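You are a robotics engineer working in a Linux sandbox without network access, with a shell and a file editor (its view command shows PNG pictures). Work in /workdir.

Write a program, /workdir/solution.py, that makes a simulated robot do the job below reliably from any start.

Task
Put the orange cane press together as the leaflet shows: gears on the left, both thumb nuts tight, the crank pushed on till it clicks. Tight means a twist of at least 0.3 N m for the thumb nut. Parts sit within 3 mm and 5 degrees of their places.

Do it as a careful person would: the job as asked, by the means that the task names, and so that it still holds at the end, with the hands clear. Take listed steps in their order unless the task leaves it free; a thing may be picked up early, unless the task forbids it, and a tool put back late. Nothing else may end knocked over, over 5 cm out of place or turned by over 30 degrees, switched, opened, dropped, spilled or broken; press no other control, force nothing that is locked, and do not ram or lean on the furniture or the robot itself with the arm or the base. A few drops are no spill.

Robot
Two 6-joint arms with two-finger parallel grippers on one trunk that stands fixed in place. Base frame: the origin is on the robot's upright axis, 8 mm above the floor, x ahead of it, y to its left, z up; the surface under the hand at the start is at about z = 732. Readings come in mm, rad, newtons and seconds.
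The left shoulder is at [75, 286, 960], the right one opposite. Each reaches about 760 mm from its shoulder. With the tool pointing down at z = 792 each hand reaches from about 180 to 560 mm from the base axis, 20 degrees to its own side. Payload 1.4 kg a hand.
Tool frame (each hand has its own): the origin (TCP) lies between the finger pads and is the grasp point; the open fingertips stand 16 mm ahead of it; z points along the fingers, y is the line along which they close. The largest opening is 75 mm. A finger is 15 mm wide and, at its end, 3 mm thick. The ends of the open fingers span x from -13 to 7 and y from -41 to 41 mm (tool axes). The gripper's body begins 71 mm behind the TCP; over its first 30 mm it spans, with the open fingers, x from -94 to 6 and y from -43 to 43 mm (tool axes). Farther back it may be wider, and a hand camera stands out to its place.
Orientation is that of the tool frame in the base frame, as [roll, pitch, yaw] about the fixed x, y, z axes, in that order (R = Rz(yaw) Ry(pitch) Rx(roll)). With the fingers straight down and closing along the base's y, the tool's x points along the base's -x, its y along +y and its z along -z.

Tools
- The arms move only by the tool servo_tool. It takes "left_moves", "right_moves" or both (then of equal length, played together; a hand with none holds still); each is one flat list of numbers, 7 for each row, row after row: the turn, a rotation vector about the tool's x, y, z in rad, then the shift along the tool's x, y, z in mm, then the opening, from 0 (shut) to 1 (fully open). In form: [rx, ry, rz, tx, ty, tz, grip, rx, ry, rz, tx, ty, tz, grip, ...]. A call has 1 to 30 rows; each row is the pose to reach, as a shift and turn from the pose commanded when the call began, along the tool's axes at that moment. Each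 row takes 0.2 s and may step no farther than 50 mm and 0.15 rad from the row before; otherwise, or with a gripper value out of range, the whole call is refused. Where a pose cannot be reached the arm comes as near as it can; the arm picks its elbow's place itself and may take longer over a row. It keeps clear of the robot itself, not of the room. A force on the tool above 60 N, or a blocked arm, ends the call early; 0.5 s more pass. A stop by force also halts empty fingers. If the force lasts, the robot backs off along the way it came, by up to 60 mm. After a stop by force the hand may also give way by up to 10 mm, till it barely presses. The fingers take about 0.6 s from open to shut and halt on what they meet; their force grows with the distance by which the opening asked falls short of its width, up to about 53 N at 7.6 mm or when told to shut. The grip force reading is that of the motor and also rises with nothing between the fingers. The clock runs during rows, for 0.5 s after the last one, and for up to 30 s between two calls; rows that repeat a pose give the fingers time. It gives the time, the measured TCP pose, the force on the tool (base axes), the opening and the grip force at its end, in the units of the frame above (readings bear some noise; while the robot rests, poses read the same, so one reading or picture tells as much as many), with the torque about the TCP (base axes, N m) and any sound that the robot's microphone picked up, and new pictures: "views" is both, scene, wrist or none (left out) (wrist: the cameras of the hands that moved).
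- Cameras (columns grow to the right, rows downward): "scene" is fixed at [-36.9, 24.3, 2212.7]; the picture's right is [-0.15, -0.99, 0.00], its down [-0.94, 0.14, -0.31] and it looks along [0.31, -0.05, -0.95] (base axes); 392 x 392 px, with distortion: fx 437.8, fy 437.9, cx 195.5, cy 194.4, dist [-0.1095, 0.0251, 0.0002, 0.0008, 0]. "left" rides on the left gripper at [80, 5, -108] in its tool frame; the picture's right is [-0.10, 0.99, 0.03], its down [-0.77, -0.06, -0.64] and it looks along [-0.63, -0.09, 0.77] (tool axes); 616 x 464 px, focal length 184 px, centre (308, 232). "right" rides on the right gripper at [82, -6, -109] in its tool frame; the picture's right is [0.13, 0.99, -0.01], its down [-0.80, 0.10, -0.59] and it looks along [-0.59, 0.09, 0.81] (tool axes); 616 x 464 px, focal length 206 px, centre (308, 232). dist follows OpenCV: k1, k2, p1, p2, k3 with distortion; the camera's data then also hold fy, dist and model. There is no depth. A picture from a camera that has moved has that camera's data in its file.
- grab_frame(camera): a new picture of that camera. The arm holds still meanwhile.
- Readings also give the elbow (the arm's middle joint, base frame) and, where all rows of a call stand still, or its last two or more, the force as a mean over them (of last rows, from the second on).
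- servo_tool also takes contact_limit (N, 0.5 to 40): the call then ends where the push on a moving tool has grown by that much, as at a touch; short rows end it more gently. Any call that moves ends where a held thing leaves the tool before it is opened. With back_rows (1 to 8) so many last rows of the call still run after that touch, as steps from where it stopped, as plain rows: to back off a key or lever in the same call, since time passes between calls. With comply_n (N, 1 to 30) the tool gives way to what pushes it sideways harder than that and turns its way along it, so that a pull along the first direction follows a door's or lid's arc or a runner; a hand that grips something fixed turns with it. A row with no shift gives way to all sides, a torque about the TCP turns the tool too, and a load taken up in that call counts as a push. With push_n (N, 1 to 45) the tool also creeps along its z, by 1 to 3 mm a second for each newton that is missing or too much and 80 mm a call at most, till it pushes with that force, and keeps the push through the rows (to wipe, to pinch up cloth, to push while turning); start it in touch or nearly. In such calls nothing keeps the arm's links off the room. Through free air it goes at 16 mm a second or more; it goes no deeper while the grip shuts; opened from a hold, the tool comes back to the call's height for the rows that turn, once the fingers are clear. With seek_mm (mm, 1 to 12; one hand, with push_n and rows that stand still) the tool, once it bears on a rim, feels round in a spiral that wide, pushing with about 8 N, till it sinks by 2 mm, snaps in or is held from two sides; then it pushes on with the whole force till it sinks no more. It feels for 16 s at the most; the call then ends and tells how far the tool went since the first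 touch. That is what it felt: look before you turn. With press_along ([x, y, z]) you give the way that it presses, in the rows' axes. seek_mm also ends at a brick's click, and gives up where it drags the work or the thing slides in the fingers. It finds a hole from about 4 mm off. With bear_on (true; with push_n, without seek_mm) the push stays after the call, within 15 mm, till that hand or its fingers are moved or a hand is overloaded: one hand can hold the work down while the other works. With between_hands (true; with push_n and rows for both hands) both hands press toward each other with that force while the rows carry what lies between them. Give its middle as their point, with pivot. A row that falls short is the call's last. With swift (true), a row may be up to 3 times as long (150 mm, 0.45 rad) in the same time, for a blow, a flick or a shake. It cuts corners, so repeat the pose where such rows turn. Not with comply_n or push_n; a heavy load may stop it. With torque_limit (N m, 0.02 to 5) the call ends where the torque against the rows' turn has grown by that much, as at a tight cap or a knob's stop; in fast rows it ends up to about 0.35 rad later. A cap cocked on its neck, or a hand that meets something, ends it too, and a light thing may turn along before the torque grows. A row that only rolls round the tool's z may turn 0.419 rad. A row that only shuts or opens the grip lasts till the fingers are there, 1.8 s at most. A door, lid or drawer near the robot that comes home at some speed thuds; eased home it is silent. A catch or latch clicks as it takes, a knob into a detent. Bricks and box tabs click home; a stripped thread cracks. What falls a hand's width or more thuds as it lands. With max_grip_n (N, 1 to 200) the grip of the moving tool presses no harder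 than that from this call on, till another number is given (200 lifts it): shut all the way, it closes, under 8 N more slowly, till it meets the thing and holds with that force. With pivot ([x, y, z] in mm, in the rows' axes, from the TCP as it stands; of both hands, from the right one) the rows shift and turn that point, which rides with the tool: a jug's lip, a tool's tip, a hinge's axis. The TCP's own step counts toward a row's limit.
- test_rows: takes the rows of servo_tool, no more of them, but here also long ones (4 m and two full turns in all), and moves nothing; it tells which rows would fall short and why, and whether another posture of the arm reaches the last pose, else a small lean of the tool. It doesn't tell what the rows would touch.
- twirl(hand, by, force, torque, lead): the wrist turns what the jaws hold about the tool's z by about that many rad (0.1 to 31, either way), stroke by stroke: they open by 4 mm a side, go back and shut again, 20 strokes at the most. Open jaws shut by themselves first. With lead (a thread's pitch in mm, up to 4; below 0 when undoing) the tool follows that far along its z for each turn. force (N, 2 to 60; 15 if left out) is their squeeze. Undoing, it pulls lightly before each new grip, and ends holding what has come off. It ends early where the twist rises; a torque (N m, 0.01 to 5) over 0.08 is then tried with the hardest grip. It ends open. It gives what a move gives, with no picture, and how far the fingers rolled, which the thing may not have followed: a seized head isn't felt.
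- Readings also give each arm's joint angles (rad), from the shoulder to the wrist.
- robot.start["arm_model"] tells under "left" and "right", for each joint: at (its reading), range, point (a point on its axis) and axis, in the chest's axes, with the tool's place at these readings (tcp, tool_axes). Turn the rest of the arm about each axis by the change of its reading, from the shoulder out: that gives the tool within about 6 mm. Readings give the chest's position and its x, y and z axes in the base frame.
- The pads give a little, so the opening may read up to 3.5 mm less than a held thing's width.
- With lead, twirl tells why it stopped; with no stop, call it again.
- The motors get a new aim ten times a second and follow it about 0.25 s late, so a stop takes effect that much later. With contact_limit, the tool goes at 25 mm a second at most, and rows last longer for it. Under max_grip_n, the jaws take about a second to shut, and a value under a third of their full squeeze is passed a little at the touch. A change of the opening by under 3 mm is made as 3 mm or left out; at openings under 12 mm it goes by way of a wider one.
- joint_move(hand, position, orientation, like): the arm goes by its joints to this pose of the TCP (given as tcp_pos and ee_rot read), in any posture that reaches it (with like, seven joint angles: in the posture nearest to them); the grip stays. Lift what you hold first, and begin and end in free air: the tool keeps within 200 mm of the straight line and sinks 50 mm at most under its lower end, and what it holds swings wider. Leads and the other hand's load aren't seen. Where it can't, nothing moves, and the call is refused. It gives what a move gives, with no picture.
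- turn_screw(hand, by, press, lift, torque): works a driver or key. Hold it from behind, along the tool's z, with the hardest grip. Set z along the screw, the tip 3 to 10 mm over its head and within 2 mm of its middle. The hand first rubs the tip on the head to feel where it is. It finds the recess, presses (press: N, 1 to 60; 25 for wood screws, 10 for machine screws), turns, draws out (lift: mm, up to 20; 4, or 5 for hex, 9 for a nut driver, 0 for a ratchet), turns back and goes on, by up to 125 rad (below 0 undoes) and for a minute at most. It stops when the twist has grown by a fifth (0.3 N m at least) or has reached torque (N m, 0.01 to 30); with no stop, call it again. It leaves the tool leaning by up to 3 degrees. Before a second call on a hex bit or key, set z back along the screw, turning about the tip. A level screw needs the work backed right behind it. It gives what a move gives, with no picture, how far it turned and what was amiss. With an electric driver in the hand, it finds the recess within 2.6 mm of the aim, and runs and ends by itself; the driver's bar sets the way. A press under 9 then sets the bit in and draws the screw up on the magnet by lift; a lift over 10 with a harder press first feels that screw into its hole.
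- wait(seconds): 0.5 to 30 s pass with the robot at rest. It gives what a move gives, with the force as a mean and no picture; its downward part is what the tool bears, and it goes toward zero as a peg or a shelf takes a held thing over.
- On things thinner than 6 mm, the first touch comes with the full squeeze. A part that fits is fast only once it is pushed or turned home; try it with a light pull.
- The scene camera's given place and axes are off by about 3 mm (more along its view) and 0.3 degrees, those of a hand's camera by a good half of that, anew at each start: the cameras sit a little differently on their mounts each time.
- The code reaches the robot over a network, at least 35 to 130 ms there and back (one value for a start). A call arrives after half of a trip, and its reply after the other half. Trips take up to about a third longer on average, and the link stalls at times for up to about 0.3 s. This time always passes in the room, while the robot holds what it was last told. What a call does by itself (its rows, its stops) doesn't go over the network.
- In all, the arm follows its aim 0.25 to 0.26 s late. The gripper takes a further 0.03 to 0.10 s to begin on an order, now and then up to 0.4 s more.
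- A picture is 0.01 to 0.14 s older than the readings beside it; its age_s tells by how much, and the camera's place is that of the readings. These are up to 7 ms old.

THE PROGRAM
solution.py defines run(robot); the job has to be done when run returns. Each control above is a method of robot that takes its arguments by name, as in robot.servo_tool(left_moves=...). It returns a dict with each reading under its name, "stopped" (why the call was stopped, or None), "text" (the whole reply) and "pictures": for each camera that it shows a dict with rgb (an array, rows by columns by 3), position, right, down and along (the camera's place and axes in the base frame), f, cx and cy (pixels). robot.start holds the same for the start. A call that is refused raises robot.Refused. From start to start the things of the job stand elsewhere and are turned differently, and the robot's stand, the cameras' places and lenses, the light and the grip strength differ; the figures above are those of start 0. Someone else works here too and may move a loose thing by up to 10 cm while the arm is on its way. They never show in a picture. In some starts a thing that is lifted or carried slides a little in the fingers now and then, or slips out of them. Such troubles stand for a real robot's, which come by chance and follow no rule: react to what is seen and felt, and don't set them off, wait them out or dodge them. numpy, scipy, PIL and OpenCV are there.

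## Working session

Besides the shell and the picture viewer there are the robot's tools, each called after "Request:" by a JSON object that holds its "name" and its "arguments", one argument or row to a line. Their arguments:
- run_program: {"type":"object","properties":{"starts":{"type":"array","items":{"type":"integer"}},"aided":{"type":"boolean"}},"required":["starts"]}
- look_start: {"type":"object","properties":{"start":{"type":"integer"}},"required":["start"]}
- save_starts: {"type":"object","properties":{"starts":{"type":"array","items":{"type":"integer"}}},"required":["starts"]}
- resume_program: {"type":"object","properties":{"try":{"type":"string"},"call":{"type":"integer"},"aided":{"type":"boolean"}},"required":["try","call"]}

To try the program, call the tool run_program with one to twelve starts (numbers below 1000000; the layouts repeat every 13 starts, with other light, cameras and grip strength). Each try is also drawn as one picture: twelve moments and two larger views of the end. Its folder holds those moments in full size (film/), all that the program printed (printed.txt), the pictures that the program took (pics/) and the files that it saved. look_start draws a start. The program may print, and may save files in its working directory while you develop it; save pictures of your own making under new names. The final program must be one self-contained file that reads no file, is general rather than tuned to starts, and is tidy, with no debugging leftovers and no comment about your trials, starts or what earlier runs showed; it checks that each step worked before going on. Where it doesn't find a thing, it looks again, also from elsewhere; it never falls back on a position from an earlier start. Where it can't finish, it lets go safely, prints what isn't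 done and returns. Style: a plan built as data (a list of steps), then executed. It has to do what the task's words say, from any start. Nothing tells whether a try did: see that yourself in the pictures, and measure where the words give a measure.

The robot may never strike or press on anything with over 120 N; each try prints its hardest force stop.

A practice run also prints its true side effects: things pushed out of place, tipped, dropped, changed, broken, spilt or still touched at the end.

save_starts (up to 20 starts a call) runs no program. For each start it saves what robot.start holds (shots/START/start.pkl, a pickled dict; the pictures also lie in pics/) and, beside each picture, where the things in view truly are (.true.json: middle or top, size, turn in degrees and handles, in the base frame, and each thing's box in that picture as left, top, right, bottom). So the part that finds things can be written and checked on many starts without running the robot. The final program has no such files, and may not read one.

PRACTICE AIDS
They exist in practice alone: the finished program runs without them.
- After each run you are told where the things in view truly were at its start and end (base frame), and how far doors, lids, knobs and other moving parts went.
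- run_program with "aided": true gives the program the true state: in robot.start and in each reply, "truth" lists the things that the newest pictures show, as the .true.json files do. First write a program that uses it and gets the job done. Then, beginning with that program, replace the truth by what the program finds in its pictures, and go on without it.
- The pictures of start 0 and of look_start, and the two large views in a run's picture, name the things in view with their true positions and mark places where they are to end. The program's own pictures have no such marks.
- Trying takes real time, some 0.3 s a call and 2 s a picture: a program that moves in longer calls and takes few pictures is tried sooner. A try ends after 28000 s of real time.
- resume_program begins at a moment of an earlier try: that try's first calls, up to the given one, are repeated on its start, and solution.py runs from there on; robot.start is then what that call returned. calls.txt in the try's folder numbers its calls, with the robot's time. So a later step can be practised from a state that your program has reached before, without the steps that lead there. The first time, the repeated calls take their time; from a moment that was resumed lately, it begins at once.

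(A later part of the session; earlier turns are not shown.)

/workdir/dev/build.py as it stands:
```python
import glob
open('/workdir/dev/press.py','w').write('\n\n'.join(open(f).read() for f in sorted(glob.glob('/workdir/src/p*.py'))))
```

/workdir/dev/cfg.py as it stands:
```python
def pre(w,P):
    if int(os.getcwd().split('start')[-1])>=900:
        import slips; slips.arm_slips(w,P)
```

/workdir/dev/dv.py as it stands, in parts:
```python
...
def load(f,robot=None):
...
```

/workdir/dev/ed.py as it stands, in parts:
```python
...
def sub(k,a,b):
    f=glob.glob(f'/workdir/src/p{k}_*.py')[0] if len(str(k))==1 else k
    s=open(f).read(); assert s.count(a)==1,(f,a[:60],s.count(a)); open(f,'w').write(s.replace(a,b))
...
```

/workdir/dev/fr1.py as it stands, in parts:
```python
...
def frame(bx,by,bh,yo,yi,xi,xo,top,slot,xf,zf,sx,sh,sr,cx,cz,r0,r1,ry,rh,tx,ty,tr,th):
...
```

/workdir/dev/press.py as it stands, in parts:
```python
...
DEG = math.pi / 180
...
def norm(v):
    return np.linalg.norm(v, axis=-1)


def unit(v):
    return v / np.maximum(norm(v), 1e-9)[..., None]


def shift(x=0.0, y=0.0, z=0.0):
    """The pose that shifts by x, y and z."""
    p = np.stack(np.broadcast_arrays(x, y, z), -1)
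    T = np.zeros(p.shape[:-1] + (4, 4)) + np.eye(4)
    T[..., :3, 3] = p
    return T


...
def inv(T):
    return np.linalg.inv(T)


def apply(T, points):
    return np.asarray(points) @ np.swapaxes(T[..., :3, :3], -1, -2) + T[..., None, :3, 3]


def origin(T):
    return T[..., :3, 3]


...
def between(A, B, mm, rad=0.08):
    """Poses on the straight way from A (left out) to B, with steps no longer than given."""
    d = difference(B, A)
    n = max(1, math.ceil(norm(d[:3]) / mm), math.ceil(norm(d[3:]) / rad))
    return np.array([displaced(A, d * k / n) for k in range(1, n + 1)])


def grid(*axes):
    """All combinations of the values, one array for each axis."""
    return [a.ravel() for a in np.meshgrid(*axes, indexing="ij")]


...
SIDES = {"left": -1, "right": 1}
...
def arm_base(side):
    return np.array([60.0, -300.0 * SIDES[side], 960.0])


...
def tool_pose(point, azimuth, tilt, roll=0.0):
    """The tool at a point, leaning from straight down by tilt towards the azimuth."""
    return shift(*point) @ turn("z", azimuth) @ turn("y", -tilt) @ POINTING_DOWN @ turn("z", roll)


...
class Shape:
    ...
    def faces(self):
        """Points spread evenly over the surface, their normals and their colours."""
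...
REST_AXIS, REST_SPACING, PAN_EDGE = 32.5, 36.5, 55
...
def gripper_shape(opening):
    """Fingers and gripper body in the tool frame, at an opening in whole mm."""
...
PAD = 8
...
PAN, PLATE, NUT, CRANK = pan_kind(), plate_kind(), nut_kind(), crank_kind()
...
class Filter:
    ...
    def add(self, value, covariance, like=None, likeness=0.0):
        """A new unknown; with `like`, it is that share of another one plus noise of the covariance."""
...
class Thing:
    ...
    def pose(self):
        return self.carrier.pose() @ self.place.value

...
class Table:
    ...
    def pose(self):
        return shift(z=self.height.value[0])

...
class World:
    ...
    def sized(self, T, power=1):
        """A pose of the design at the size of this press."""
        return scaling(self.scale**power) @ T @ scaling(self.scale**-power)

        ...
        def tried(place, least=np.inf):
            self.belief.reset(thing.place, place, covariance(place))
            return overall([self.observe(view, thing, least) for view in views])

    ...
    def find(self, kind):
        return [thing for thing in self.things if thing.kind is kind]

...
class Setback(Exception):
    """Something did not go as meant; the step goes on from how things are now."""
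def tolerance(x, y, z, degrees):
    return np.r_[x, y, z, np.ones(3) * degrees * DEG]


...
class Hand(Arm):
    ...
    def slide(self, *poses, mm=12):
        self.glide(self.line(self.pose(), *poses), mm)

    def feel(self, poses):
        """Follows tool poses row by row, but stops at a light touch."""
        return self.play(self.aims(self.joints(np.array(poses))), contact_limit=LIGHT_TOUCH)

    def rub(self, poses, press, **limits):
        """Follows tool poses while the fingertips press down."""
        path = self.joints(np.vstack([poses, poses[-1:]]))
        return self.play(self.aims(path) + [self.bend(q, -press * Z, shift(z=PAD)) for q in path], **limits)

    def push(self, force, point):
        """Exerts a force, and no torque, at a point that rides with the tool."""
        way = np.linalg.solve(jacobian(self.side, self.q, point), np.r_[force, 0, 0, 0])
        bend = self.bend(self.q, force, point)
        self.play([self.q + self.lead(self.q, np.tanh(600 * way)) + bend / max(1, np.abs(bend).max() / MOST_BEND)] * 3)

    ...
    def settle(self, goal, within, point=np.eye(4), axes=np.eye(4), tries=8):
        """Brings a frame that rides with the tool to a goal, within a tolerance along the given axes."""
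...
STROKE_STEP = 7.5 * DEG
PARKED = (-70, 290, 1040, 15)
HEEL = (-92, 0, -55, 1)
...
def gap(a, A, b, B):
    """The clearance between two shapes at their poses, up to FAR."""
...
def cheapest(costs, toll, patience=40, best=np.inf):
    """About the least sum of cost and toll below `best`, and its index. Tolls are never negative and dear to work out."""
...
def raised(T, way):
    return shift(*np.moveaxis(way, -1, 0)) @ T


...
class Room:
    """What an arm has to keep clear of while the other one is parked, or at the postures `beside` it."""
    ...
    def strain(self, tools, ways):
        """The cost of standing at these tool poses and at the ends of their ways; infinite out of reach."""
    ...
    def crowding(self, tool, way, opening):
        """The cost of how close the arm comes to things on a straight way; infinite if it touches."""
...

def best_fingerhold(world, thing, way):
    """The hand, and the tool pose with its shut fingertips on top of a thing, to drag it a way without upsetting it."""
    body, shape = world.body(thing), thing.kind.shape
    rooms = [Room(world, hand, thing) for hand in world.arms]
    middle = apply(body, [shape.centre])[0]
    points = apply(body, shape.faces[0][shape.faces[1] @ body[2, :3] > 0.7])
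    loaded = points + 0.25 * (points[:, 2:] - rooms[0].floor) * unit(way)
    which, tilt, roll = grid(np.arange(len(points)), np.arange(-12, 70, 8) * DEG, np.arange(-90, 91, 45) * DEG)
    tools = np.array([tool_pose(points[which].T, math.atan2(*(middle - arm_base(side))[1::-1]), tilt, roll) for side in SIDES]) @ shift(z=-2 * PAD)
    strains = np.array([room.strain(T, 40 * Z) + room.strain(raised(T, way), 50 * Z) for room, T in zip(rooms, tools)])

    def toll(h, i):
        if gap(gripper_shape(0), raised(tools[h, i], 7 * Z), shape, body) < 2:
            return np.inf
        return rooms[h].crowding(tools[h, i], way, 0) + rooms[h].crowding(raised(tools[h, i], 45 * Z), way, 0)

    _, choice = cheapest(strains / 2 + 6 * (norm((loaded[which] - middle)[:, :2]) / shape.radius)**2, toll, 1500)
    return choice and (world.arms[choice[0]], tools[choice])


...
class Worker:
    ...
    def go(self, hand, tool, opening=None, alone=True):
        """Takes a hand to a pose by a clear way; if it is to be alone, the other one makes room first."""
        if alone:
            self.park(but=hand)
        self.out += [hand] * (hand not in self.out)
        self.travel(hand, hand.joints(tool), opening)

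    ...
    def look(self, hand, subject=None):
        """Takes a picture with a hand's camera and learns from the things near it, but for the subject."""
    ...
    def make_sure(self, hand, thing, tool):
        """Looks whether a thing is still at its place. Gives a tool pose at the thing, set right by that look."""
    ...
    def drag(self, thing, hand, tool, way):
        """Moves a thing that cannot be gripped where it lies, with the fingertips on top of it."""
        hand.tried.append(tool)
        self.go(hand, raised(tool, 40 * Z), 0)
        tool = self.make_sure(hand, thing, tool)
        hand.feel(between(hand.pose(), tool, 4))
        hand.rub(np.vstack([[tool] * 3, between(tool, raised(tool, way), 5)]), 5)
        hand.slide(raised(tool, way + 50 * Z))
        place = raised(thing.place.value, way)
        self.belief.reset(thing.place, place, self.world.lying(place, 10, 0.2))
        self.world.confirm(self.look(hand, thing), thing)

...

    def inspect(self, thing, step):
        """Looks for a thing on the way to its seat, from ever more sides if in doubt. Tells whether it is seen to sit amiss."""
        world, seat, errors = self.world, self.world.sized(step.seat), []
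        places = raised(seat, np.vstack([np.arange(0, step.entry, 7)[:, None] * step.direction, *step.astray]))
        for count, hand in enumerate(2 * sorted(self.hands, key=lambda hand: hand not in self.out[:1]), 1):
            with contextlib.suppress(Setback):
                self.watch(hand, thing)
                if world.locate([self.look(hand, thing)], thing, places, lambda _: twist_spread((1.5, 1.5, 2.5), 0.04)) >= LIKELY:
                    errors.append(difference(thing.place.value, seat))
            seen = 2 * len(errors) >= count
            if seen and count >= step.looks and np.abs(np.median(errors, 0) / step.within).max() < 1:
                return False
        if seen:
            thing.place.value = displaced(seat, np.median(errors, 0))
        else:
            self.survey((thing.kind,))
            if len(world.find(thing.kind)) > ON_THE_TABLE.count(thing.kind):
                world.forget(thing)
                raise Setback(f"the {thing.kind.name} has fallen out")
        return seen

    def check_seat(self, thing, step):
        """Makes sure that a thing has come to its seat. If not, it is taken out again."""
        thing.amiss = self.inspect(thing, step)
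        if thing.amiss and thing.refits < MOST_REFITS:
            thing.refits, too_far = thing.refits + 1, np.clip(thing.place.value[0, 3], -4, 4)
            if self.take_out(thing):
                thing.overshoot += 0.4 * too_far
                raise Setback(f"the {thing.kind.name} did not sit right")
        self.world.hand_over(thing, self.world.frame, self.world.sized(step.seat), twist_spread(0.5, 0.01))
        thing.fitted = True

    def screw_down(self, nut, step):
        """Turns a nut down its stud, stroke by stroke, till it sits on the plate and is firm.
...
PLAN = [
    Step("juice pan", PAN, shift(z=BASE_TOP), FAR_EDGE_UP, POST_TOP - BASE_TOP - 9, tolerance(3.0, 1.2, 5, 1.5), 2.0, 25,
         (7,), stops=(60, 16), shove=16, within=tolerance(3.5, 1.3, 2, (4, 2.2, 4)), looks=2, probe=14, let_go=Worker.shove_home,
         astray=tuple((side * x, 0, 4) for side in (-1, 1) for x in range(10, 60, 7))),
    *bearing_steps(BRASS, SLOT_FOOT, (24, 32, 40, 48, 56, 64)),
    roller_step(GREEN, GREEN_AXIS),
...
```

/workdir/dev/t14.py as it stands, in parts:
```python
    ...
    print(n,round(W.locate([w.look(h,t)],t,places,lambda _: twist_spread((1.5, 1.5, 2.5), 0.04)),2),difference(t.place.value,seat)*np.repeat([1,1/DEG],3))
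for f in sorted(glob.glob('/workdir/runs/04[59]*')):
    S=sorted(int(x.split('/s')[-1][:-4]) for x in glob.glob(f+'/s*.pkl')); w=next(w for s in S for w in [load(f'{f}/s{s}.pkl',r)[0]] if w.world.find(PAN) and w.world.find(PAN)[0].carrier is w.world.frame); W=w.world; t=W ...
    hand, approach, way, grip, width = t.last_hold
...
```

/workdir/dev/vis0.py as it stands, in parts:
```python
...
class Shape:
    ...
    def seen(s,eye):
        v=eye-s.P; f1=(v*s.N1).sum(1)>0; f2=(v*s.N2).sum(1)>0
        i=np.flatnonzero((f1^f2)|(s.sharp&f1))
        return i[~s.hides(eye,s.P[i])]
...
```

```bash
cd /workdir; cat src/p6_*.py
```

```text
# ------------------------------------------------------------------------------------ the world

UNSEEN, LIKELY, FAIR, SURE = -1.0, 0.36, 0.4, 0.55
NO_DOUBT = -40
CELL = 4
AREA_X, AREA_Y = np.meshgrid(np.arange(120, 1040, CELL), np.arange(-700, 700, CELL), indexing="ij")
TABLE_MIDDLE = dark_shape(50, box((260, 760), 480, (-1, 0)))


def overall(ratings):
    return np.mean([rating for rating in ratings if rating > UNSEEN] or UNSEEN)


def depth_in(region):
    """How far each cell lies inside the region."""
    return CELL * cv2.distanceTransform(region.astype(np.uint8), cv2.DIST_L2, 5)


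def around(T, radius):
    return np.hypot(AREA_X - T[0, 3], AREA_Y - T[1, 3]) < radius


def cell(points):
    """Column and row of points in the maps of the table."""
    return (points[..., 1::-1] - (AREA_Y[0, 0], AREA_X[0, 0])) / CELL


def stencil(points):
    """A filter that answers where the plan of these points is filled and its surroundings are not."""
    half = int(np.abs(points[:, :2]).max() / CELL) + 7
    cells = np.round(points[:, 1::-1] / CELL).astype(np.int32) + half
    filled = np.zeros((2 * half + 1,) * 2)
    filled[cells[:, 1], cells[:, 0]] = 1
    around = np.abs(depth_in(1 - cv2.fillConvexPoly(0 * filled, cv2.convexHull(cells), 1)) - 14) < 7
    return filled / filled.sum() - 0.8 * around / around.sum()


class World:
    """All that is known of the table, the things on it and the arms."""

    def __init__(self, belief, arms, scene_picture):
        self.belief, self.arms = belief, arms
        self.table = Table(belief)
        self.size = belief.add([1.0], spread(0.04))
        self.scene_camera = belief.add(camera_pose(scene_picture), twist_spread((2.5, 2.5, 5), 0.3 * DEG))
        self.things, self.frame = [], None
        self.table_top, self.trust = np.ones(AREA_X.shape, np.uint8), np.ones(AREA_X.shape)

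    @property
    def scale(self):
        return self.size.value[0]

    def sized(self, T, power=1):
        """A pose of the design at the size of this press."""
        return scaling(self.scale**power) @ T @ scaling(self.scale**-power)

    def resize(self, kind):
        return scaling(self.scale if kind.scaled else 1)

    def body(self, thing):
        return thing.pose() @ self.resize(thing.kind)

    def scene_view(self, picture):
        stances = [(arm, arm.q, arm.width) for arm in self.arms]

        def blockers():
            return [(SHELF, np.eye(4), 5)] + [(shape, T, 10) for arm, q, width in stances for shape, T in arm.bodies(q, width)]

        return self.coloured(View(picture, lambda: self.scene_camera.value, [self.scene_camera], blockers))

    def hand_view(self, arm, picture):
        return self.coloured(arm.view(picture))

    def coloured(self, view):
        view.learn_colours(view.cover([(TABLE_MIDDLE, self.table.pose())]) & self.open_pixels(view))
        return view

    def open_pixels(self, view):
        """The pixels that neither the robot nor a known thing fills."""
        bodies = [body[:2] for body in view.blockers()] + [(thing.kind.bulk, self.body(thing)) for thing in self.things]
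        return 1 - cv2.dilate(view.cover(bodies), np.ones((3, 3)))

    def blockers(self, view, subject):
        """What may hide the subject, as (shape, pose in the camera, margin)."""
        things = [(thing.kind.shape, self.body(thing), 0.3) for thing in self.things if thing is not subject]
        return [(shape, inv(view.pose()) @ T, margin) for shape, T, margin in view.blockers() + things]

    def observe(self, view, thing, least=LIKELY):
        """Fits a thing to a view and gives the fit's rating. Learns from the fit if it is at least that good."""
        def in_camera():
            return inv(view.pose()) @ thing.pose()

        shape, C, resize, bodies = thing.kind.shape, in_camera(), scaling(self.scale), self.blockers(view, thing)
        outline = Outline(view, shape, C @ resize, bodies, 250)
        if outline.share(C @ resize) < 0.12:
            return UNSEEN
        slope = self.belief.slope(lambda: np.r_[untwist(inv(C) @ in_camera()), math.log(self.scale)],
                                  view.unknowns + thing.unknowns() + [self.size])
        prior = slope @ self.belief.covariance @ slope.T + spread([0.1 + 0.15 / outline.pixels_per_mm] * 3,
                                                                  [0.15 / shape.radius] * 3, 0.3 / shape.radius / outline.pixels_per_mm)
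        rough = search(lambda v, mm: outline.rate(C @ twist(v) @ resize, blur_for(mm * outline.pixels_per_mm)),
                       prior[:6, :6], shape.radius)
        edges = Outline(view, shape, C @ twist(rough) @ resize, bodies, 900).edges * np.array([self.scale] * 2 + [1] * 3)[:, None]
        if len(edges) < 12:
            return UNSEEN
        change, posterior = fit_edges(view, edges, C, np.r_[rough, 0], prior)
        fitted = C @ twist(change[:6]) @ scaling(self.scale * (1 + change[6]))
        outline = Outline(view, shape, fitted, bodies, 400)
        if change @ inv(prior) @ change > 60 or not outline.share(fitted):
            return 0.0
        rating = outline.verdict(fitted)
        if rating >= least:
            self.belief.learn(slope, prior, change, posterior)
        return rating

    def slid(self, views, thing, slack):
        """The twist of a thing, within about the slack, that suits all the views together."""
        outlines, poses = [], [inv(view.pose()) @ thing.pose() for view in views]
        for view, C in zip(views, poses):
            outlines.append(Outline(view, thing.kind.shape, C @ scaling(self.scale), self.blockers(view, thing), 200))

        def rate(twists, mm):
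            return sum(outline.rate(C @ twist(twists) @ scaling(self.scale), blur_for(mm * outline.pixels_per_mm))
                       for outline, C in zip(outlines, poses))

        return twist(search(rate, slack, thing.kind.shape.radius, 500))

    def best_fit(self, views, thing, allow, always=0):
        """Fits a thing after allowing for multiples of some error; a larger one has to pay by a better rating.

        Those over `always` are tried only in doubt. Tells whether any fit was good.
        """
        start, best, found = self.belief.state(), -np.inf, None
        for multiple, price in ((0, 0.0), (8, 0.035), (18, 0.07)):
            if multiple <= always or UNSEEN < best < SURE:
                self.belief.restore(start)
                allow(multiple)
                ratings = [self.observe(view, thing, FAIR) for view in views]
                if overall(ratings) - price > best:
                    best, found = overall(ratings) - price, self.belief.state() if max(ratings) >= FAIR else None
        self.belief.restore(found or start)
        return found is not None

    def track(self, views, thing, slack):
        """Fits a thing that may have slid."""
        def allow(multiple):
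            if multiple:
                thing.place.value = thing.place.value @ self.slid(views, thing, multiple**2 * slack)
            self.belief.loosen(thing.place, (9 if multiple else 1) * slack)

        return self.best_fit(views, thing, allow, 8)

    def case_for_flip(self, view, thing):
        """How many pixels of edge speak for a thing being the other way up, going by the edges that only one way shows."""
        pixels, gains = [], []
        for flip in (thing.kind.flip, np.eye(4)):
            C = inv(view.pose()) @ self.body(thing) @ flip
            outline = Outline(view, thing.kind.shape, C, self.blockers(view, thing), 5000)
            if not outline.share(C):
                return 0.0
            uv, hits = outline.hits(C)
            pixels.append(uv)
            gains.append((hits - 0.25) * outline.edge_weights * outline.length)
        apart = norm(pixels[0][:, None] - pixels[1]) > 2.5
        return gains[0] @ apart.all(1) - gains[1] @ apart.all(0)

    def proves_flipped(self, view, thing):
        """Adds a view to the doubt about which way up a thing is. Tells whether it is now taken to be the other way."""
        if thing.kind.flip is None:
            return False
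        doubt = thing.doubt + self.case_for_flip(view, thing)
        thing.doubt = max(-abs(doubt), NO_DOUBT)
        if doubt > 0:
            flip = self.sized(thing.kind.flip)
            place = thing.place.value @ flip
            if thing.carrier is self.table:
                place[2, 3] -= apply(place, self.scale * thing.kind.shape.corners)[:, 2].min()
                self.belief.reset(thing.place, place, self.lying(place))
            else:
                thing.home, thing.grip = thing.home @ flip, flip @ thing.grip
                self.belief.reset(thing.place, place, twist_spread(1.5, 0.03))
        return doubt > 0

    def take_bearings(self, view, arm):
        """Learns where an arm is from how its camera sees the frame."""
        self.best_fit([view], self.frame, lambda multiple: self.belief.loosen(arm.offsets, spread([0.06 * DEG * multiple] * 6)))

    def top_view(self, views, masks, colour, height):
        """How much the views agree that the colour is there, for each cell at a height over the table."""
        cells = np.dstack([AREA_X, AREA_Y, np.full(AREA_X.shape, height)])
        total, count = 0.0, 0.3
        for view, mask in zip(views, masks):
            points = apply(inv(view.pose()) @ self.table.pose(), cells)
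            uv = view.project(points)
            seen = sample(mask, uv) * (points[..., 2] > 50)
            total += seen * (1 - view.colour("table", uv) if colour == "other" else 1 + view.colour(colour, uv)) / 2
            count += seen
        return total / count

    def find_table_top(self, views):
        """The table top is its large patches of grey with the gaps closed; the leaflet hides a far corner."""
        grey = self.top_view(views, [self.open_pixels(view) for view in views], "table", 0) > 0.45
        grey = cv2.morphologyEx(grey.astype(np.uint8), cv2.MORPH_OPEN, np.ones((7, 7)))
        _, patches = cv2.connectedComponents(grey)
        sizes = grey * np.bincount(patches.ravel())[patches]
        near = patches[(depth_in(sizes < sizes.max()) < 160) & (sizes > (100 / CELL)**2)]
        grey = np.isin(patches, near).astype(np.uint8)
        hull = cv2.fillConvexPoly(0 * grey, cv2.convexHull(cv2.findNonZero(grey)), 1)
        far = AREA_X > origin(self.frame.pose())[0]
        self.table_top = hull & (~far | (depth_in(depth_in(1 - grey) < 150) > 160))
        self.discover(views, LEAFLET, (depth_in(1 - self.table_top) > 40) & far)

    def likely_places(self, views, masks, kind, region, rests):
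        """(merit, pose) pairs at which the plan of a thing matches the top views, best first."""
        found = []
        for rest in map(self.sized, rests):
            shape, T = kind.shape, rest @ self.resize(kind)
            points, _, colours = shape.faces
            layers = [("other", shape.skin)] + [(name, points[colours == name]) for name in np.setdiff1d(colours, PLAIN)]
            layers = [(name, apply(T, points)[apply(T, points)[:, 2] < 60]) for name, points in layers]
            tops = [self.top_view(views, masks, name, points[:, 2].mean()) for name, points in layers]
            for yaw in np.arange(0, max(kind.period, 0.1), 15 * DEG) - kind.period / 2:
                merit = region * np.mean([cv2.filter2D(top, -1, stencil(apply(turn("z", yaw), points)))
                                          for top, (_, points) in zip(tops, layers)], 0)
                for _ in range(3):
                    i = np.unravel_index(merit.argmax(), merit.shape)
                    found.append((merit[i], shift(AREA_X[i], AREA_Y[i]) @ turn("z", yaw) @ rest))
                    merit[around(shift(AREA_X[i], AREA_Y[i]), 30)] = 0
        found.sort(key=lambda pair: -pair[0])
        return [pair for pair in found[:24] if pair[0] > max(0.6 * found[0][0], 0.05)]

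    def rater(self, views, masks, kind, T):
        """A function that rates twists of the pose T, about the table's axes, in all views."""
        shape, resize, seen = kind.shape, self.resize(kind), []
        for view, mask in zip(views, masks):
            to_camera = inv(view.pose()) @ self.table.pose()
            middle = apply(to_camera @ T, [shape.centre])
            if middle[0, 2] > 50 and (shape.radius > 150 or view.contains(view.project(middle))[0]):
                outline = Outline(view, shape, to_camera @ T @ resize, (), 100, mask)
                seen.append((outline, to_camera @ shift(*origin(T)), min(1, 2 * outline.pixels_per_mm)))
        rest = shift(*-origin(T)) @ T @ resize
        whole = 0.3 + sum(weight * (0.25 + 0.75 * outline.share(C @ rest)) for outline, C, weight in seen)

        def rate(twists, mm):
            return sum((weight * outline.rate(C @ twist(twists) @ rest, blur_for(mm * outline.pixels_per_mm))
                        for outline, C, weight in seen), np.zeros(len(twists))) / whole

        return rate

    def best_place(self, views, kind, region, rests):
        """The rating and the pose of what looks most like a thing of this kind that isn't known yet."""
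        masks = [self.open_pixels(view) for view in views]
        slack = 3 + 0.04 * kind.shape.radius
        best, place = -1, None
        for merit, T in self.likely_places(views, masks, kind, region, rests):
            T = displaced(T, search(self.rater(views, masks, kind, T), spread(slack, slack, 0, 0, 0, 0.1), kind.shape.radius, 60))
            rating = merit / 2 + self.rater(views, masks, kind, T)(np.zeros((1, 6)), 0)[0]
            if rating > best:
                best, place = rating, T
        return best, place

    def discover(self, views, kind, region, rests=None):
        rating, place = self.best_place(views, kind, region, rests or kind.rests)
        if rating <= 0.2:
            return None
        self.things.append(Thing(kind, self.table, self.belief.add(place, self.lying(place))))
        return self.things[-1]

    def locate(self, views, thing, places, covariance):
        """Fits a thing to the views at each of these places and keeps the best one; the first is favoured."""
        def tried(place, least=np.inf):
            self.belief.reset(thing.place, place, covariance(place))
            return overall([self.observe(view, thing, least) for view in views])

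        ratings = [tried(place) + 0.06 * (k == 0) for k, place in enumerate(places)]
        return tried(places[np.argmax(ratings) if max(ratings) >= LIKELY else 0], LIKELY)

    def confirm(self, view, thing):
        """Looks for a thing at its place and, if in doubt, around it. Gives the rating of the better find."""
        kind, old = thing.kind, thing.place.value
        self.belief.loosen(thing.place, self.lying(old, 3, 0.08))
        rating = UNSEEN if thing.has_fallen else self.observe(view, thing, SURE)
        if rating < SURE:
            self.things.remove(thing)
            places = [self.best_place([view], kind, around(old, 130), [rest])[1] for rest in kind.rests + kind.falls]
            self.things.append(thing)
            rating = self.locate([view], thing, [old] + [place for place in places if place is not None], self.lying)
            thing.doubt *= round(old[:3, 2] @ thing.place.value[:3, 2])
        if rating >= LIKELY:
            self.proves_flipped(view, thing)
        return rating

    def loose_things(self):
        return [thing for thing in self.things if thing.kind.grips and thing.carrier is self.table]

    def forget(self, thing):
        self.things.remove(thing)
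        self.belief.remove(thing.place)

    def hand_over(self, thing, carrier, place, covariance):
        thing.carrier = carrier
        self.belief.reset(thing.place, place, covariance)

    def find(self, kind):
        return [thing for thing in self.things if thing.kind is kind]

    def find_rest(self, views):
        """The rollers hide most of their rest, so it is looked for beside each of them."""
        masks = [self.open_pixels(view) for view in views]
        places = [roller.place.value @ shift(side * REST_SPACING, 0, -roller.place.value[2, 3])
                  for roller in self.find(GREEN) + self.find(BLUE) for side in (-1, 1)]
        if places:
            place = max(places, key=lambda T: self.rater(views, masks, REST, T)(np.zeros((1, 6)), 8)[0])
            self.things.append(Thing(REST, self.table, self.belief.add(place, self.lying(place))))

    @staticmethod
    def lying(T, mm=5.0, rad=0.12):
        """Covariance of a thing that lies on the table at about the pose T."""
        return twist_spread((mm, mm, mm * (0.04 + 0.006 * T[2, 3])), (rad / 40, rad / 40, rad), inv(T) @ shift(*origin(T)))
```

```bash
cd /workdir; python3 -c "
import cv2,numpy as np
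ims=[cv2.imread(f'runs/049_start234/raw/{n}.png') for n in (90,94,99,104)]
cv2.imwrite('/tmp/m.png',np.vstack([np.hstack(ims[:2]),np.hstack(ims[2:])]))"
```

```text
(no output)
```

View /tmp/m.png

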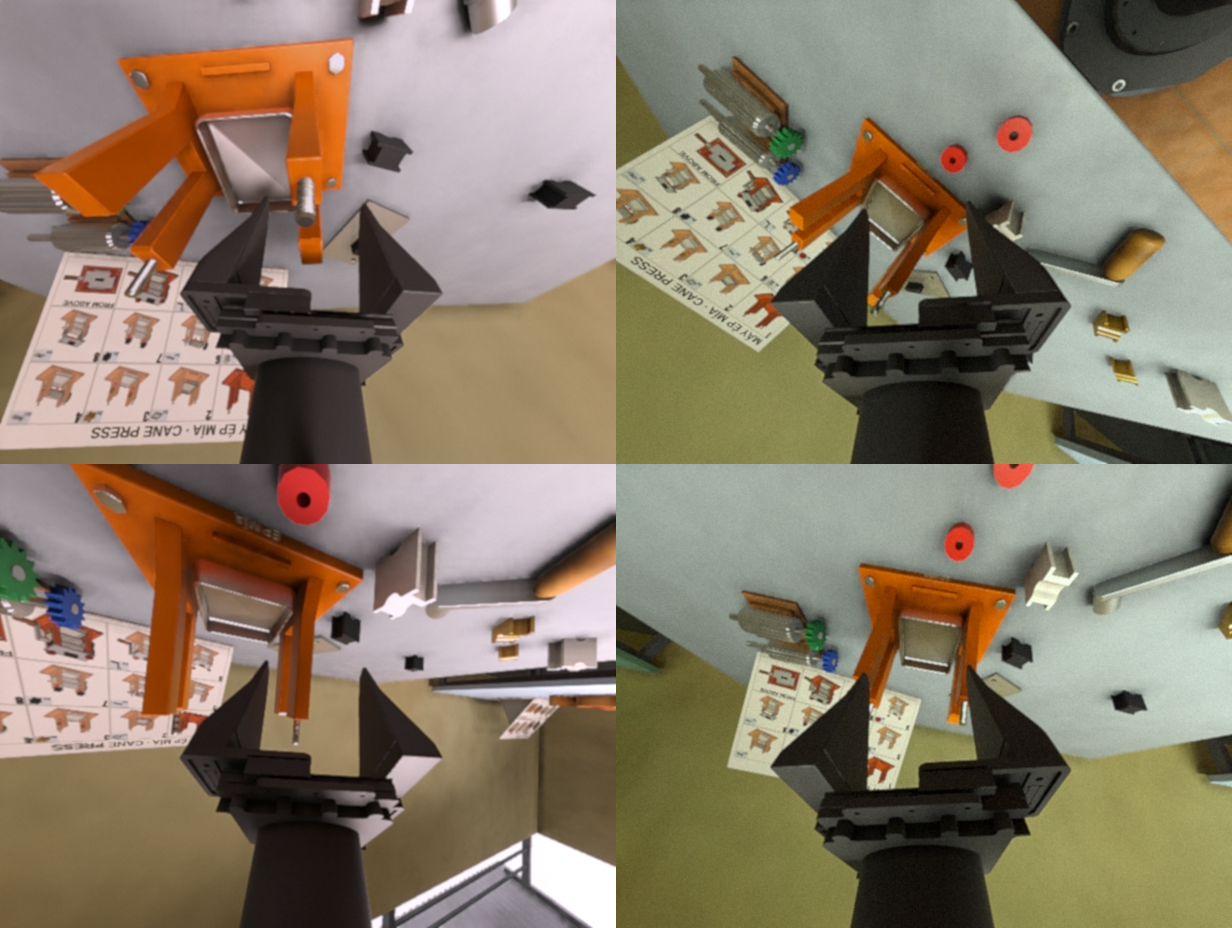

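```bash
cd /workdir/dev; cat > t15.py <<'E'
from dv import *
class R:
    Refused=Exception
r=R(); seen=set()
for f in sorted(glob.glob('/workdir/runs/04[59]*')):
    if int(f.split('start')[-1])%13 in seen: continue
    seen.add(int(f.split('start')[-1])%13)
    S=sorted(int(x.split('/s')[-1][:-4]) for x in glob.glob(f+'/s*.pkl')); w=next(w for s in S for w in [load(f'{f}/s{s}.pkl',r)[0]] if w.world.find(PAN) and w.world.find(PAN)[0].carrier is w.world.frame); W=w.world; t=W.find(PAN)[0]
    out=[]
    for x in (-30,12,25,45):
        t0=time.time(); t.place.value=raised(W.sized(PLAN[0].seat),np.array([x,0,4.])); way=W.frame.pose()[:3,:3]@(-x-np.sign(x)*6,0,0)
        c=best_fingerhold(W,t,way)
        out.append(c and (c[0].side[0],origin(inv(t.pose())@c[1]@shift(z=16)).round().astype(int).tolist(),round(math.acos(-c[1][2,2])/DEG),round(Room(W,c[0],t).crowding(c[1],way,0),1),round(time.time()-t0)))
    print(f[-3:],out,flush=True)
E
timeout 570 python3 t15.py
```

```text
209 [('r', [-8, -3, 3], 44, np.float32(0.8), 6), ('r', [-20, -7, 3], 36, np.float32(2.9), 5), None, None]
210 [('r', [-8, -3, 3], 44, np.float32(0.6), 5), ('r', [-21, -8, 3], 36, np.float32(0.6), 5), None, None]
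213 [('r', [-8, -3, 3], 44, np.float32(0.6), 6), ('r', [-21, -8, 3], 36, np.float32(0.9), 5), None, None]
214 [('r', [-15, -8, 3], 44, np.float32(3.7), 6), ('r', [21, 0, 3], 20, np.float32(2.5), 5), ('r', [-15, -8, 3], 44, np.float32(4.1), 5), ('r', [-15, -8, 3], 44, np.float32(4.3), 5)]
217 [('r', [-14, -7, 3], 36, np.float32(0.8), 5), ('r', [-14, -7, 3], 44, np.float32(0.5), 4), ('r', [-14, -7, 3], 44, np.float32(5.1), 4), None]
218 [('l', [-18, -12, 3], 44, np.float32(2.1), 5), None, None, None]
219 [('r', [-15, -8, 3], 36, np.float32(0.7), 5), ('r', [-21, -7, 3], 36, np.float32(0.5), 4), ('l', [-13, -25, 3], 20, np.float32(1.2), 4), ('l', [-13, -25, 3], 20, np.float32(1.7), 5)]
220 [('r', [-15, -8, 3], 36, np.float32(0.8), 5), ('r', [-15, -8, 3], 36, np.float32(0.9), 5), ('r', [25, 0, 3], 4, np.float32(1.5), 5), ('r', [4, 4, 3], 4, np.float32(4.4), 5)]
234 [('r', [-14, -7, 3], 36, np.float32(0.9), 5), ('l', [-18, 1, 3], 36, np.float32(4.5), 4), None, None]
```

```bash
cd /workdir/dev; grep -n "def tool_pose" -A8 press.py; grep -n "def heading" -A3 press.py; cat > t15.py <<'E'
from dv import *
class R:
    Refused=Exception
def hook(world,thing,way,points):
    body, shape = world.body(thing), thing.kind.shape
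    rooms = [Room(world, hand, thing) for hand in world.arms]
    middle = apply(body, [shape.centre])[0]
    points = apply(body, points)
    which, aside, tilt, roll = grid(np.arange(len(points)), (-.4,0,.4), np.arange(-12, 70, 8) * DEG, np.arange(-90, 91, 45) * DEG)
    tools = np.array([tool_pose(points[which].T, math.atan2(*(middle - arm_base(side))[1::-1])+aside, tilt, roll) for side in SIDES]) @ shift(z=-2 * PAD)
    strains = np.array([room.strain(T, 40 * Z) + room.strain(raised(T, way), 50 * Z) for room, T in zip(rooms, tools)])
    def toll(h, i):
        if gap(gripper_shape(0), raised(tools[h, i], 7 * Z), shape, body) < 2:
            return np.inf
        return rooms[h].crowding(tools[h, i], way, 0) + rooms[h].crowding(raised(tools[h, i], 45 * Z), way, 0)
    cost, choice = cheapest(strains / 2, toll, 1500)
    return choice and (world.arms[choice[0]], tools[choice], round(float(cost),1), float(aside[choice[1]]), round(roll[choice[1]]/DEG))
r=R(); seen=set()
for f in sorted(glob.glob('/workdir/runs/04[4589]*')):
    if int(f.split('start')[-1])%13 in seen: continue
    try:
        S=sorted(int(x.split('/s')[-1][:-4]) for x in glob.glob(f+'/s*.pkl')); w=next(w for s in S for w in [load(f'{f}/s{s}.pkl',r)[0]] if w.world.find(PAN) and w.world.find(PAN)[0].carrier is w.world.frame); W=w.world; t=W.find(PAN)[0]
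    except Exception: continue
    seen.add(int(f.split('start')[-1])%13)
    out=[]
    for x in (12,25,45):
        t0=time.time(); t.place.value=raised(W.sized(PLAN[0].seat),np.array([x,0,4.])); way=W.frame.pose()[:3,:3]@(-x-np.sign(x)*6,0,0)
        c=hook(W,t,way,np.array([(-45,y,16) for y in (-24,-12,0,12,24)],float))
        out.append(c and (c[0].side[0],int(origin(inv(t.pose())@c[1]@shift(z=16)).round()[1]),round(math.acos(-c[1][2,2])/DEG),*c[2:],round(time.time()-t0)))
    print(f[-3:],out,flush=True)
E
timeout 570 python3 t15.py
```

```text
178:def tool_pose(point, azimuth, tilt, roll=0.0):
179-    """The tool at a point, leaning from straight down by tilt towards the azimuth."""
180-    return shift(*point) @ turn("z", azimuth) @ turn("y", -tilt) @ POINTING_DOWN @ turn("z", roll)
181-
182-
183-# --------------------------------------------------------------------------------- solid models
184-
185-def box(x, y, z):
186-    """Corners of a box; a single number stands for the range from minus to plus that much."""
83:def heading(T):
84-    return math.atan2(T[1, 0], T[0, 0])
85-
86-
156 [('l', -12, 36, 1.6, -0.4, 45, 2), ('r', 0, 28, 1.8, -0.4, 0, 2), ('r', 0, 20, 2.7, -0.4, 0, 2)]
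158 [('r', 0, 28, 0.8, -0.4, 0, 1), ('r', 0, 12, 0.8, -0.4, 0, 1), ('r', 0, 20, 0.8, -0.4, 0, 1)]
159 [('r', 0, 20, 1.0, -0.4, 0, 1), ('r', 0, 20, 1.1, -0.4, 0, 1), ('r', 0, 20, 1.4, -0.4, 0, 2)]
173 [('r', 11, 12, 0.9, 0.4, -90, 2), ('l', -22, 44, 2.2, -0.4, 45, 3), None]
209 [('r', -23, 28, 0.6, 0.0, -90, 1), ('r', -11, 20, 1.7, 0.4, -90, 2), None]
213 [('l', 12, 28, 0.7, 0.0, 90, 2), ('r', 0, 28, 1.9, -0.4, 0, 2), ('r', 0, 20, 2.1, -0.4, 0, 2)]
214 [('r', -12, 28, 1.3, -0.4, 90, 1), ('r', 12, 28, 1.4, -0.4, 90, 1), ('l', -25, 20, 9.0, -0.4, -90, 2)]
217 [('r', -23, 20, 0.7, 0.0, -90, 1), ('r', 0, 20, 1.3, -0.4, 0, 1), ('r', 0, 20, 1.6, -0.4, 0, 1)]
218 [('r', 0, 20, 1.0, 0.4, -90, 1), ('r', -11, 20, 1.8, 0.4, -90, 1), None]
219 [('r', -24, 36, 0.9, -0.4, -90, 1), ('r', 0, 28, 1.4, -0.4, 0, 2), ('r', 0, 20, 1.4, -0.4, 0, 2)]
220 [('l', 24, 28, 0.5, 0.4, 90, 1), ('l', 24, 28, 1.6, 0.4, 90, 2), ('r', 0, 4, 2.4, 0.4, 45, 2)]
```

```bash
cd /workdir/dev; cat ed.py; cat > e1.py <<'E'
from ed import *
sub(8,'''def best_fingerhold(world, thing, way):
    """The hand, and the tool pose with its shut fingertips on top of a thing, to drag it a way without upsetting it."""
    body, shape = world.body(thing), thing.kind.shape
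    rooms = [Room(world, hand, thing) for hand in world.arms]
    middle = apply(body, [shape.centre])[0]
    points = apply(body, shape.faces[0][shape.faces[1] @ body[2, :3] > 0.7])
    loaded = points + 0.25 * (points[:, 2:] - rooms[0].floor) * unit(way)
    which, tilt, roll = grid(np.arange(len(points)), np.arange(-12, 70, 8) * DEG, np.arange(-90, 91, 45) * DEG)
    tools = np.array([tool_pose(points[which].T, math.atan2(*(middle - arm_base(side))[1::-1]), tilt, roll) for side in SIDES]) @ shift(z=-2 * PAD)
    strains = np.array([room.strain(T, 40 * Z) + room.strain(raised(T, way), 50 * Z) for room, T in zip(rooms, tools)])

    def toll(h, i):
        if gap(gripper_shape(0), raised(tools[h, i], 7 * Z), shape, body) < 2:
            return np.inf
        return rooms[h].crowding(tools[h, i], way, 0) + rooms[h].crowding(raised(tools[h, i], 45 * Z), way, 0)

    _, choice = cheapest(strains / 2 + 6 * (norm((loaded[which] - middle)[:, :2]) / shape.radius)**2, toll, 1500)
    return choice and (world.arms[choice[0]], tools[choice])
''','''def easiest_drag(world, thing, tips, way, costs=0):
    """The hand and its tool pose for dragging a thing a way, out of poses for each hand's shut fingertips."""
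    rooms, tools = [Room(world, hand, thing) for hand in world.arms], tips @ shift(z=-2 * PAD)
    strains = np.array([room.strain(T, 40 * Z) + room.strain(raised(T, way), 50 * Z) for room, T in zip(rooms, tools)])

    def toll(h, i):
        if gap(gripper_shape(0), raised(tools[h, i], 7 * Z), thing.kind.shape, world.body(thing)) < 2:
            return np.inf
        return rooms[h].crowding(tools[h, i], way, 0) + rooms[h].crowding(raised(tools[h, i], 45 * Z), way, 0)

    _, choice = cheapest(strains / 2 + costs, toll, 1500)
    return choice and (world.arms[choice[0]], tools[choice])


def best_fingerhold(world, thing, way):
    """The hand, and the tool pose with its fingertips on top of a thing, to drag it a way without upsetting it."""
    body, shape = world.body(thing), thing.kind.shape
    middle = apply(body, [shape.centre])[0]
    points = apply(body, shape.faces[0][shape.faces[1] @ body[2, :3] > 0.7])
    loaded = points + 0.25 * (points[:, 2:] - world.table.pose()[2, 3]) * unit(way)
    which, tilt, roll = grid(np.arange(len(points)), np.arange(-12, 70, 8) * DEG, WRIST_ROLLS)
    tips = [tool_pose(points[which].T, math.atan2(*(middle - arm_base(side))[1::-1]), tilt, roll) for side in SIDES]
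    return easiest_drag(world, thing, tips, way, 6 * (norm((loaded[which] - middle)[:, :2]) / shape.radius)**2)


def best_hook(world, pan, way):
    """The hand, and the tool pose with its fingertips behind the near wall of the pan, to draw it a way."""
    y, tilt, roll = grid(np.arange(-24, 25, 12), np.arange(4, 50, 8) * DEG, WRIST_ROLLS)
    tips = pan.pose() @ world.sized(tool_pose((10 - PAN_EDGE, y, 16), 0, tilt, roll))
    choice = easiest_drag(world, pan, [tips, tips], way, np.abs(y) / 40)
    if choice is None:
        raise Setback(f"the {pan.kind.name} is out of reach")
    return choice
''')
sub(8,'''PARKED = (-70''','''WRIST_ROLLS = np.arange(-90, 91, 45) * DEG
PARKED = (-70''')
sub(9,'''        tool = self.make_sure(hand, thing, tool)
        hand.feel(between(hand.pose(), tool, 4))
        hand.rub(np.vstack([[tool] * 3, between(tool, raised(tool, way), 5)]), 5)
        hand.slide(raised(tool, way + 50 * Z))
''','''        hand.rake(self.make_sure(hand, thing, tool), way)
''')
sub(7,'''    def push(self, force, point):''','''    def rake(self, tool, way):
        """Brings the fingertips down to a tool pose, draws them along a way and lifts them."""
        self.feel(between(self.pose(), tool, 4))
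        self.rub(np.vstack([[tool] * 3, between(tool, raised(tool, way), 5)]), 5)
        self.slide(raised(tool, way + 50 * Z))

    def push(self, force, point):''')
sub(9,'''    def inspect(self, thing, step):''','''    def draw_back(self, pan):
        """Draws a pan that lies too far in towards the robot, so that it drops between the stops."""
        way = -(pan.place.value[0, 3] + 7) * self.world.frame.pose()[:3, 0]
        hand, tool = best_hook(self.world, pan, way)
        hook = inv(pan.pose()) @ tool
        hand.tried.append(tool)
        self.go(hand, raised(tool, 40 * Z), 0)
        self.look(hand)
        hand.settle(raised(pan.pose() @ hook, 40 * Z), tolerance(2, 2, 4, 2), tries=4)
        hand.rake(pan.pose() @ hook, way)

    def inspect(self, thing, step):''')
sub(9,'''        """Makes sure that a thing has come to its seat. If not, it is taken out again."""''','''        """Makes sure that a thing has come to its seat. If not, it is taken out again or drawn back."""''')
sub(9,'''                raise Setback(f"the {thing.kind.name} did not sit right")
''','''                raise Setback(f"the {thing.kind.name} did not sit right")
            if thing.kind is PAN and too_far > 3:
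                self.draw_back(thing)
                raise Setback(f"the {thing.kind.name} lay too far in")
''')
E
python3 e1.py; cd ..; python3 dev/build.py; grep -n "^def shift" -A8 dev/press.py; grep -n "^def raised" dev/press.py; grep -n "^class Hand" dev/press.py; sed -n 1,100p src/p1_geometry.py | grep -n "^def \|^class "
```

```text
import glob
def sub(k,a,b):
    f=glob.glob(f'/workdir/src/p{k}_*.py')[0] if len(str(k))==1 else k
    s=open(f).read(); assert s.count(a)==1,(f,a[:60],s.count(a)); open(f,'w').write(s.replace(a,b))
def cut(k,a,b,new):
    "replace from the start of a up to (not including) b"
    f=glob.glob(f'/workdir/src/p{k}_*.py')[0] if len(str(k))==1 else k
    s=open(f).read(); assert s.count(a)==1,(f,a[:60],s.count(a)); i=s.index(a); j=s.index(b,i+1) if b else len(s); open(f,'w').write(s[:i]+new+s[j:])
37:def shift(x=0.0, y=0.0, z=0.0):
38-    """The pose that shifts by x, y and z."""
39-    p = np.stack(np.broadcast_arrays(x, y, z), -1)
40-    T = np.zeros(p.shape[:-1] + (4, 4)) + np.eye(4)
41-    T[..., :3, 3] = p
42-    return T
43-
44-
45-def turn(axis, angle):
1495:def raised(T, way):
1295:class Hand(Arm):
29:def norm(v):
33:def unit(v):
37:def shift(x=0.0, y=0.0, z=0.0):
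45:def turn(axis, angle):
55:def twist(v):
63:def scaling(s):
67:def untwist(T):
71:def inv(T):
75:def apply(T, points):
79:def origin(T):
83:def heading(T):
87:def difference(A, B):
93:def displaced(T, v):
98:def between(A, B, mm, rad=0.08):
```

```bash
cd /workdir/dev; cat > e1.py <<'E'
from ed import *
sub(8,'''def raised(T, way):
    return shift(*np.moveaxis(way, -1, 0)) @ T


''','')
sub(1,'''def between(A, B''','''def raised(T, way):
    """The pose T, shifted by a way."""
    return shift(*np.moveaxis(way, -1, 0)) @ T


def between(A, B''')
E
python3 e1.py; cd ..; python3 dev/build.py; cd dev; cat > t15.py <<'E'
from dv import *
class R:
    Refused=Exception
r=R(); seen=set()
for f in sorted(glob.glob('/workdir/runs/04[34589]*')):
    if int(f.split('start')[-1])%13 in seen: continue
    try:
        S=sorted(int(x.split('/s')[-1][:-4]) for x in glob.glob(f+'/s*.pkl')); w=next(w for s in S for w in [load(f'{f}/s{s}.pkl',r)[0]] if w.world.find(PAN) and w.world.find(PAN)[0].carrier is w.world.frame); W=w.world; t=W.find(PAN)[0]
    except Exception: continue
    seen.add(int(f.split('start')[-1])%13)
    out=[]
    for x in (12,25,45):
        t0=time.time(); t.place.value=raised(W.sized(PLAN[0].seat),np.array([x,0,4.])); way=W.frame.pose()[:3,:3]@(-x-np.sign(x)*6,0,0)
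        try: c=best_hook(W,t,way)
        except Setback: c=None
        out.append(c and (c[0].side[0],int(origin(inv(t.pose())@c[1]@shift(z=16)).round()[1]),round(math.acos(-c[1][2,2])/DEG),round(float(Room(W,c[0],t).crowding(c[1],way,0)),1),round(time.time()-t0)))
    print(f[-3:],out,flush=True)
E
timeout 570 python3 t15.py; cp cfg.py /tmp/cfg0.py; echo "RESUME='049_start234/s87.pkl'; STEPS=[0]" > cfg.py
```

```text
159 [('r', 0, 12, 0.6, 0), ('r', 0, 20, 0.6, 0), ('r', 0, 12, 0.6, 0)]
161 [('r', 0, 28, 0.2, 0), ('r', 0, 20, 0.2, 0), ('r', 0, 20, 0.2, 0)]
167 [('r', 0, 20, 0.3, 0), ('r', 0, 12, 0.3, 0), ('r', 0, 20, 0.3, 0)]
168 [('r', 0, 28, 0.3, 0), ('r', 0, 4, 0.3, 0), ('r', 0, 12, 0.3, 0)]
173 [('l', 0, 4, 1.3, 1), ('l', 0, 4, 1.3, 1), ('l', 0, 4, 1.3, 1)]
156 [('r', 0, 12, 0.7, 0), ('r', 0, 12, 0.7, 0), ('r', 0, 12, 0.7, 0)]
158 [('r', 0, 28, 0.2, 0), ('r', 0, 12, 0.2, 0), ('r', 0, 20, 0.2, 0)]
209 [('r', 0, 12, 0.9, 0), ('r', 0, 12, 0.9, 0), ('r', 0, 12, 0.9, 0)]
214 [('r', 0, 28, 0.3, 0), ('r', 0, 20, 0.3, 0), ('r', 0, 20, 0.3, 0)]
217 [('r', 0, 20, 0.6, 0), ('r', 0, 20, 0.6, 0), ('r', 0, 20, 0.6, 0)]
218 [('r', 0, 20, 1.1, 0), ('r', 0, 20, 1.1, 0), ('r', 0, 20, 1.1, 0)]
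```

Request:
{"name": "resume_program", "arguments": {
  "try": "049_start234",
  "call": 87,
  "aided": true
}}

```text
start 234: the program ran to its end; ended at 298 s after 34 calls; force stops 1, the hardest at 60 N; side effects: none; picture: runs/050_start234/film.png
truly, at the start (base frame, mm): juice pan middle [320.0, -429.0, 743.0], turned 139.0 degrees; brass bearing middle [380.0, 180.0, 742.0], turned 132.0 degrees; brass bearing middle [427.0, 296.0, 742.0], turned -20.0 degrees; white bearing middle [366.0, 323.0, 754.0], turned -145.0 degrees; white bearing middle [362.0, -39.0, 754.0], turned 85.0 degrees; black bearing middle [561.0, 227.0, 748.0], turned 171.0 degrees; black bearing middle [480.0, -15.0, 748.0], turned 160.0 degrees; green gear roller middle [488.0, -415.0, 764.0], turned -178.0 degrees; blue gear roller middle [561.0, -435.0, 764.0], turned 180.0 degrees; top plate middle [637.0, -24.0, 746.0], turned 148.0 degrees; thumb nut middle [347.0, -132.0, 740.0], turned -89.0 degrees; thumb nut middle [291.0, -102.0, 740.0], turned 36.0 degrees; press crank middle [333.0, 48.0, 743.0], turned 126.0 degrees; roller rest middle [525.0, -425.0, 741.0], turned -95.0 degrees
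truly, at the end (base frame, mm): juice pan middle [454.0, -154.0, 755.0], turned -92.0 degrees; brass bearing middle [380.0, 180.0, 742.0], turned 132.0 degrees; brass bearing middle [427.0, 296.0, 742.0], turned -20.0 degrees; white bearing middle [366.0, 323.0, 754.0], turned -145.0 degrees; white bearing middle [362.0, -39.0, 754.0], turned 85.0 degrees; black bearing middle [561.0, 227.0, 748.0], turned 171.0 degrees; black bearing middle [480.0, -15.0, 748.0], turned 160.0 degrees; green gear roller middle [488.0, -415.0, 764.0], turned -178.0 degrees; blue gear roller middle [561.0, -435.0, 764.0], turned 180.0 degrees; top plate middle [637.0, -24.0, 746.0], turned 148.0 degrees; thumb nut middle [347.0, -132.0, 740.0], turned -89.0 degrees; thumb nut middle [291.0, -102.0, 740.0], turned 36.0 degrees; press crank middle [333.0, 48.0, 743.0], turned 126.0 degrees; roller rest middle [525.0, -425.0, 741.0], turned -95.0 degrees; press leaflet middle [768.0, -394.0, 865.0], turned -105.0 degrees
```

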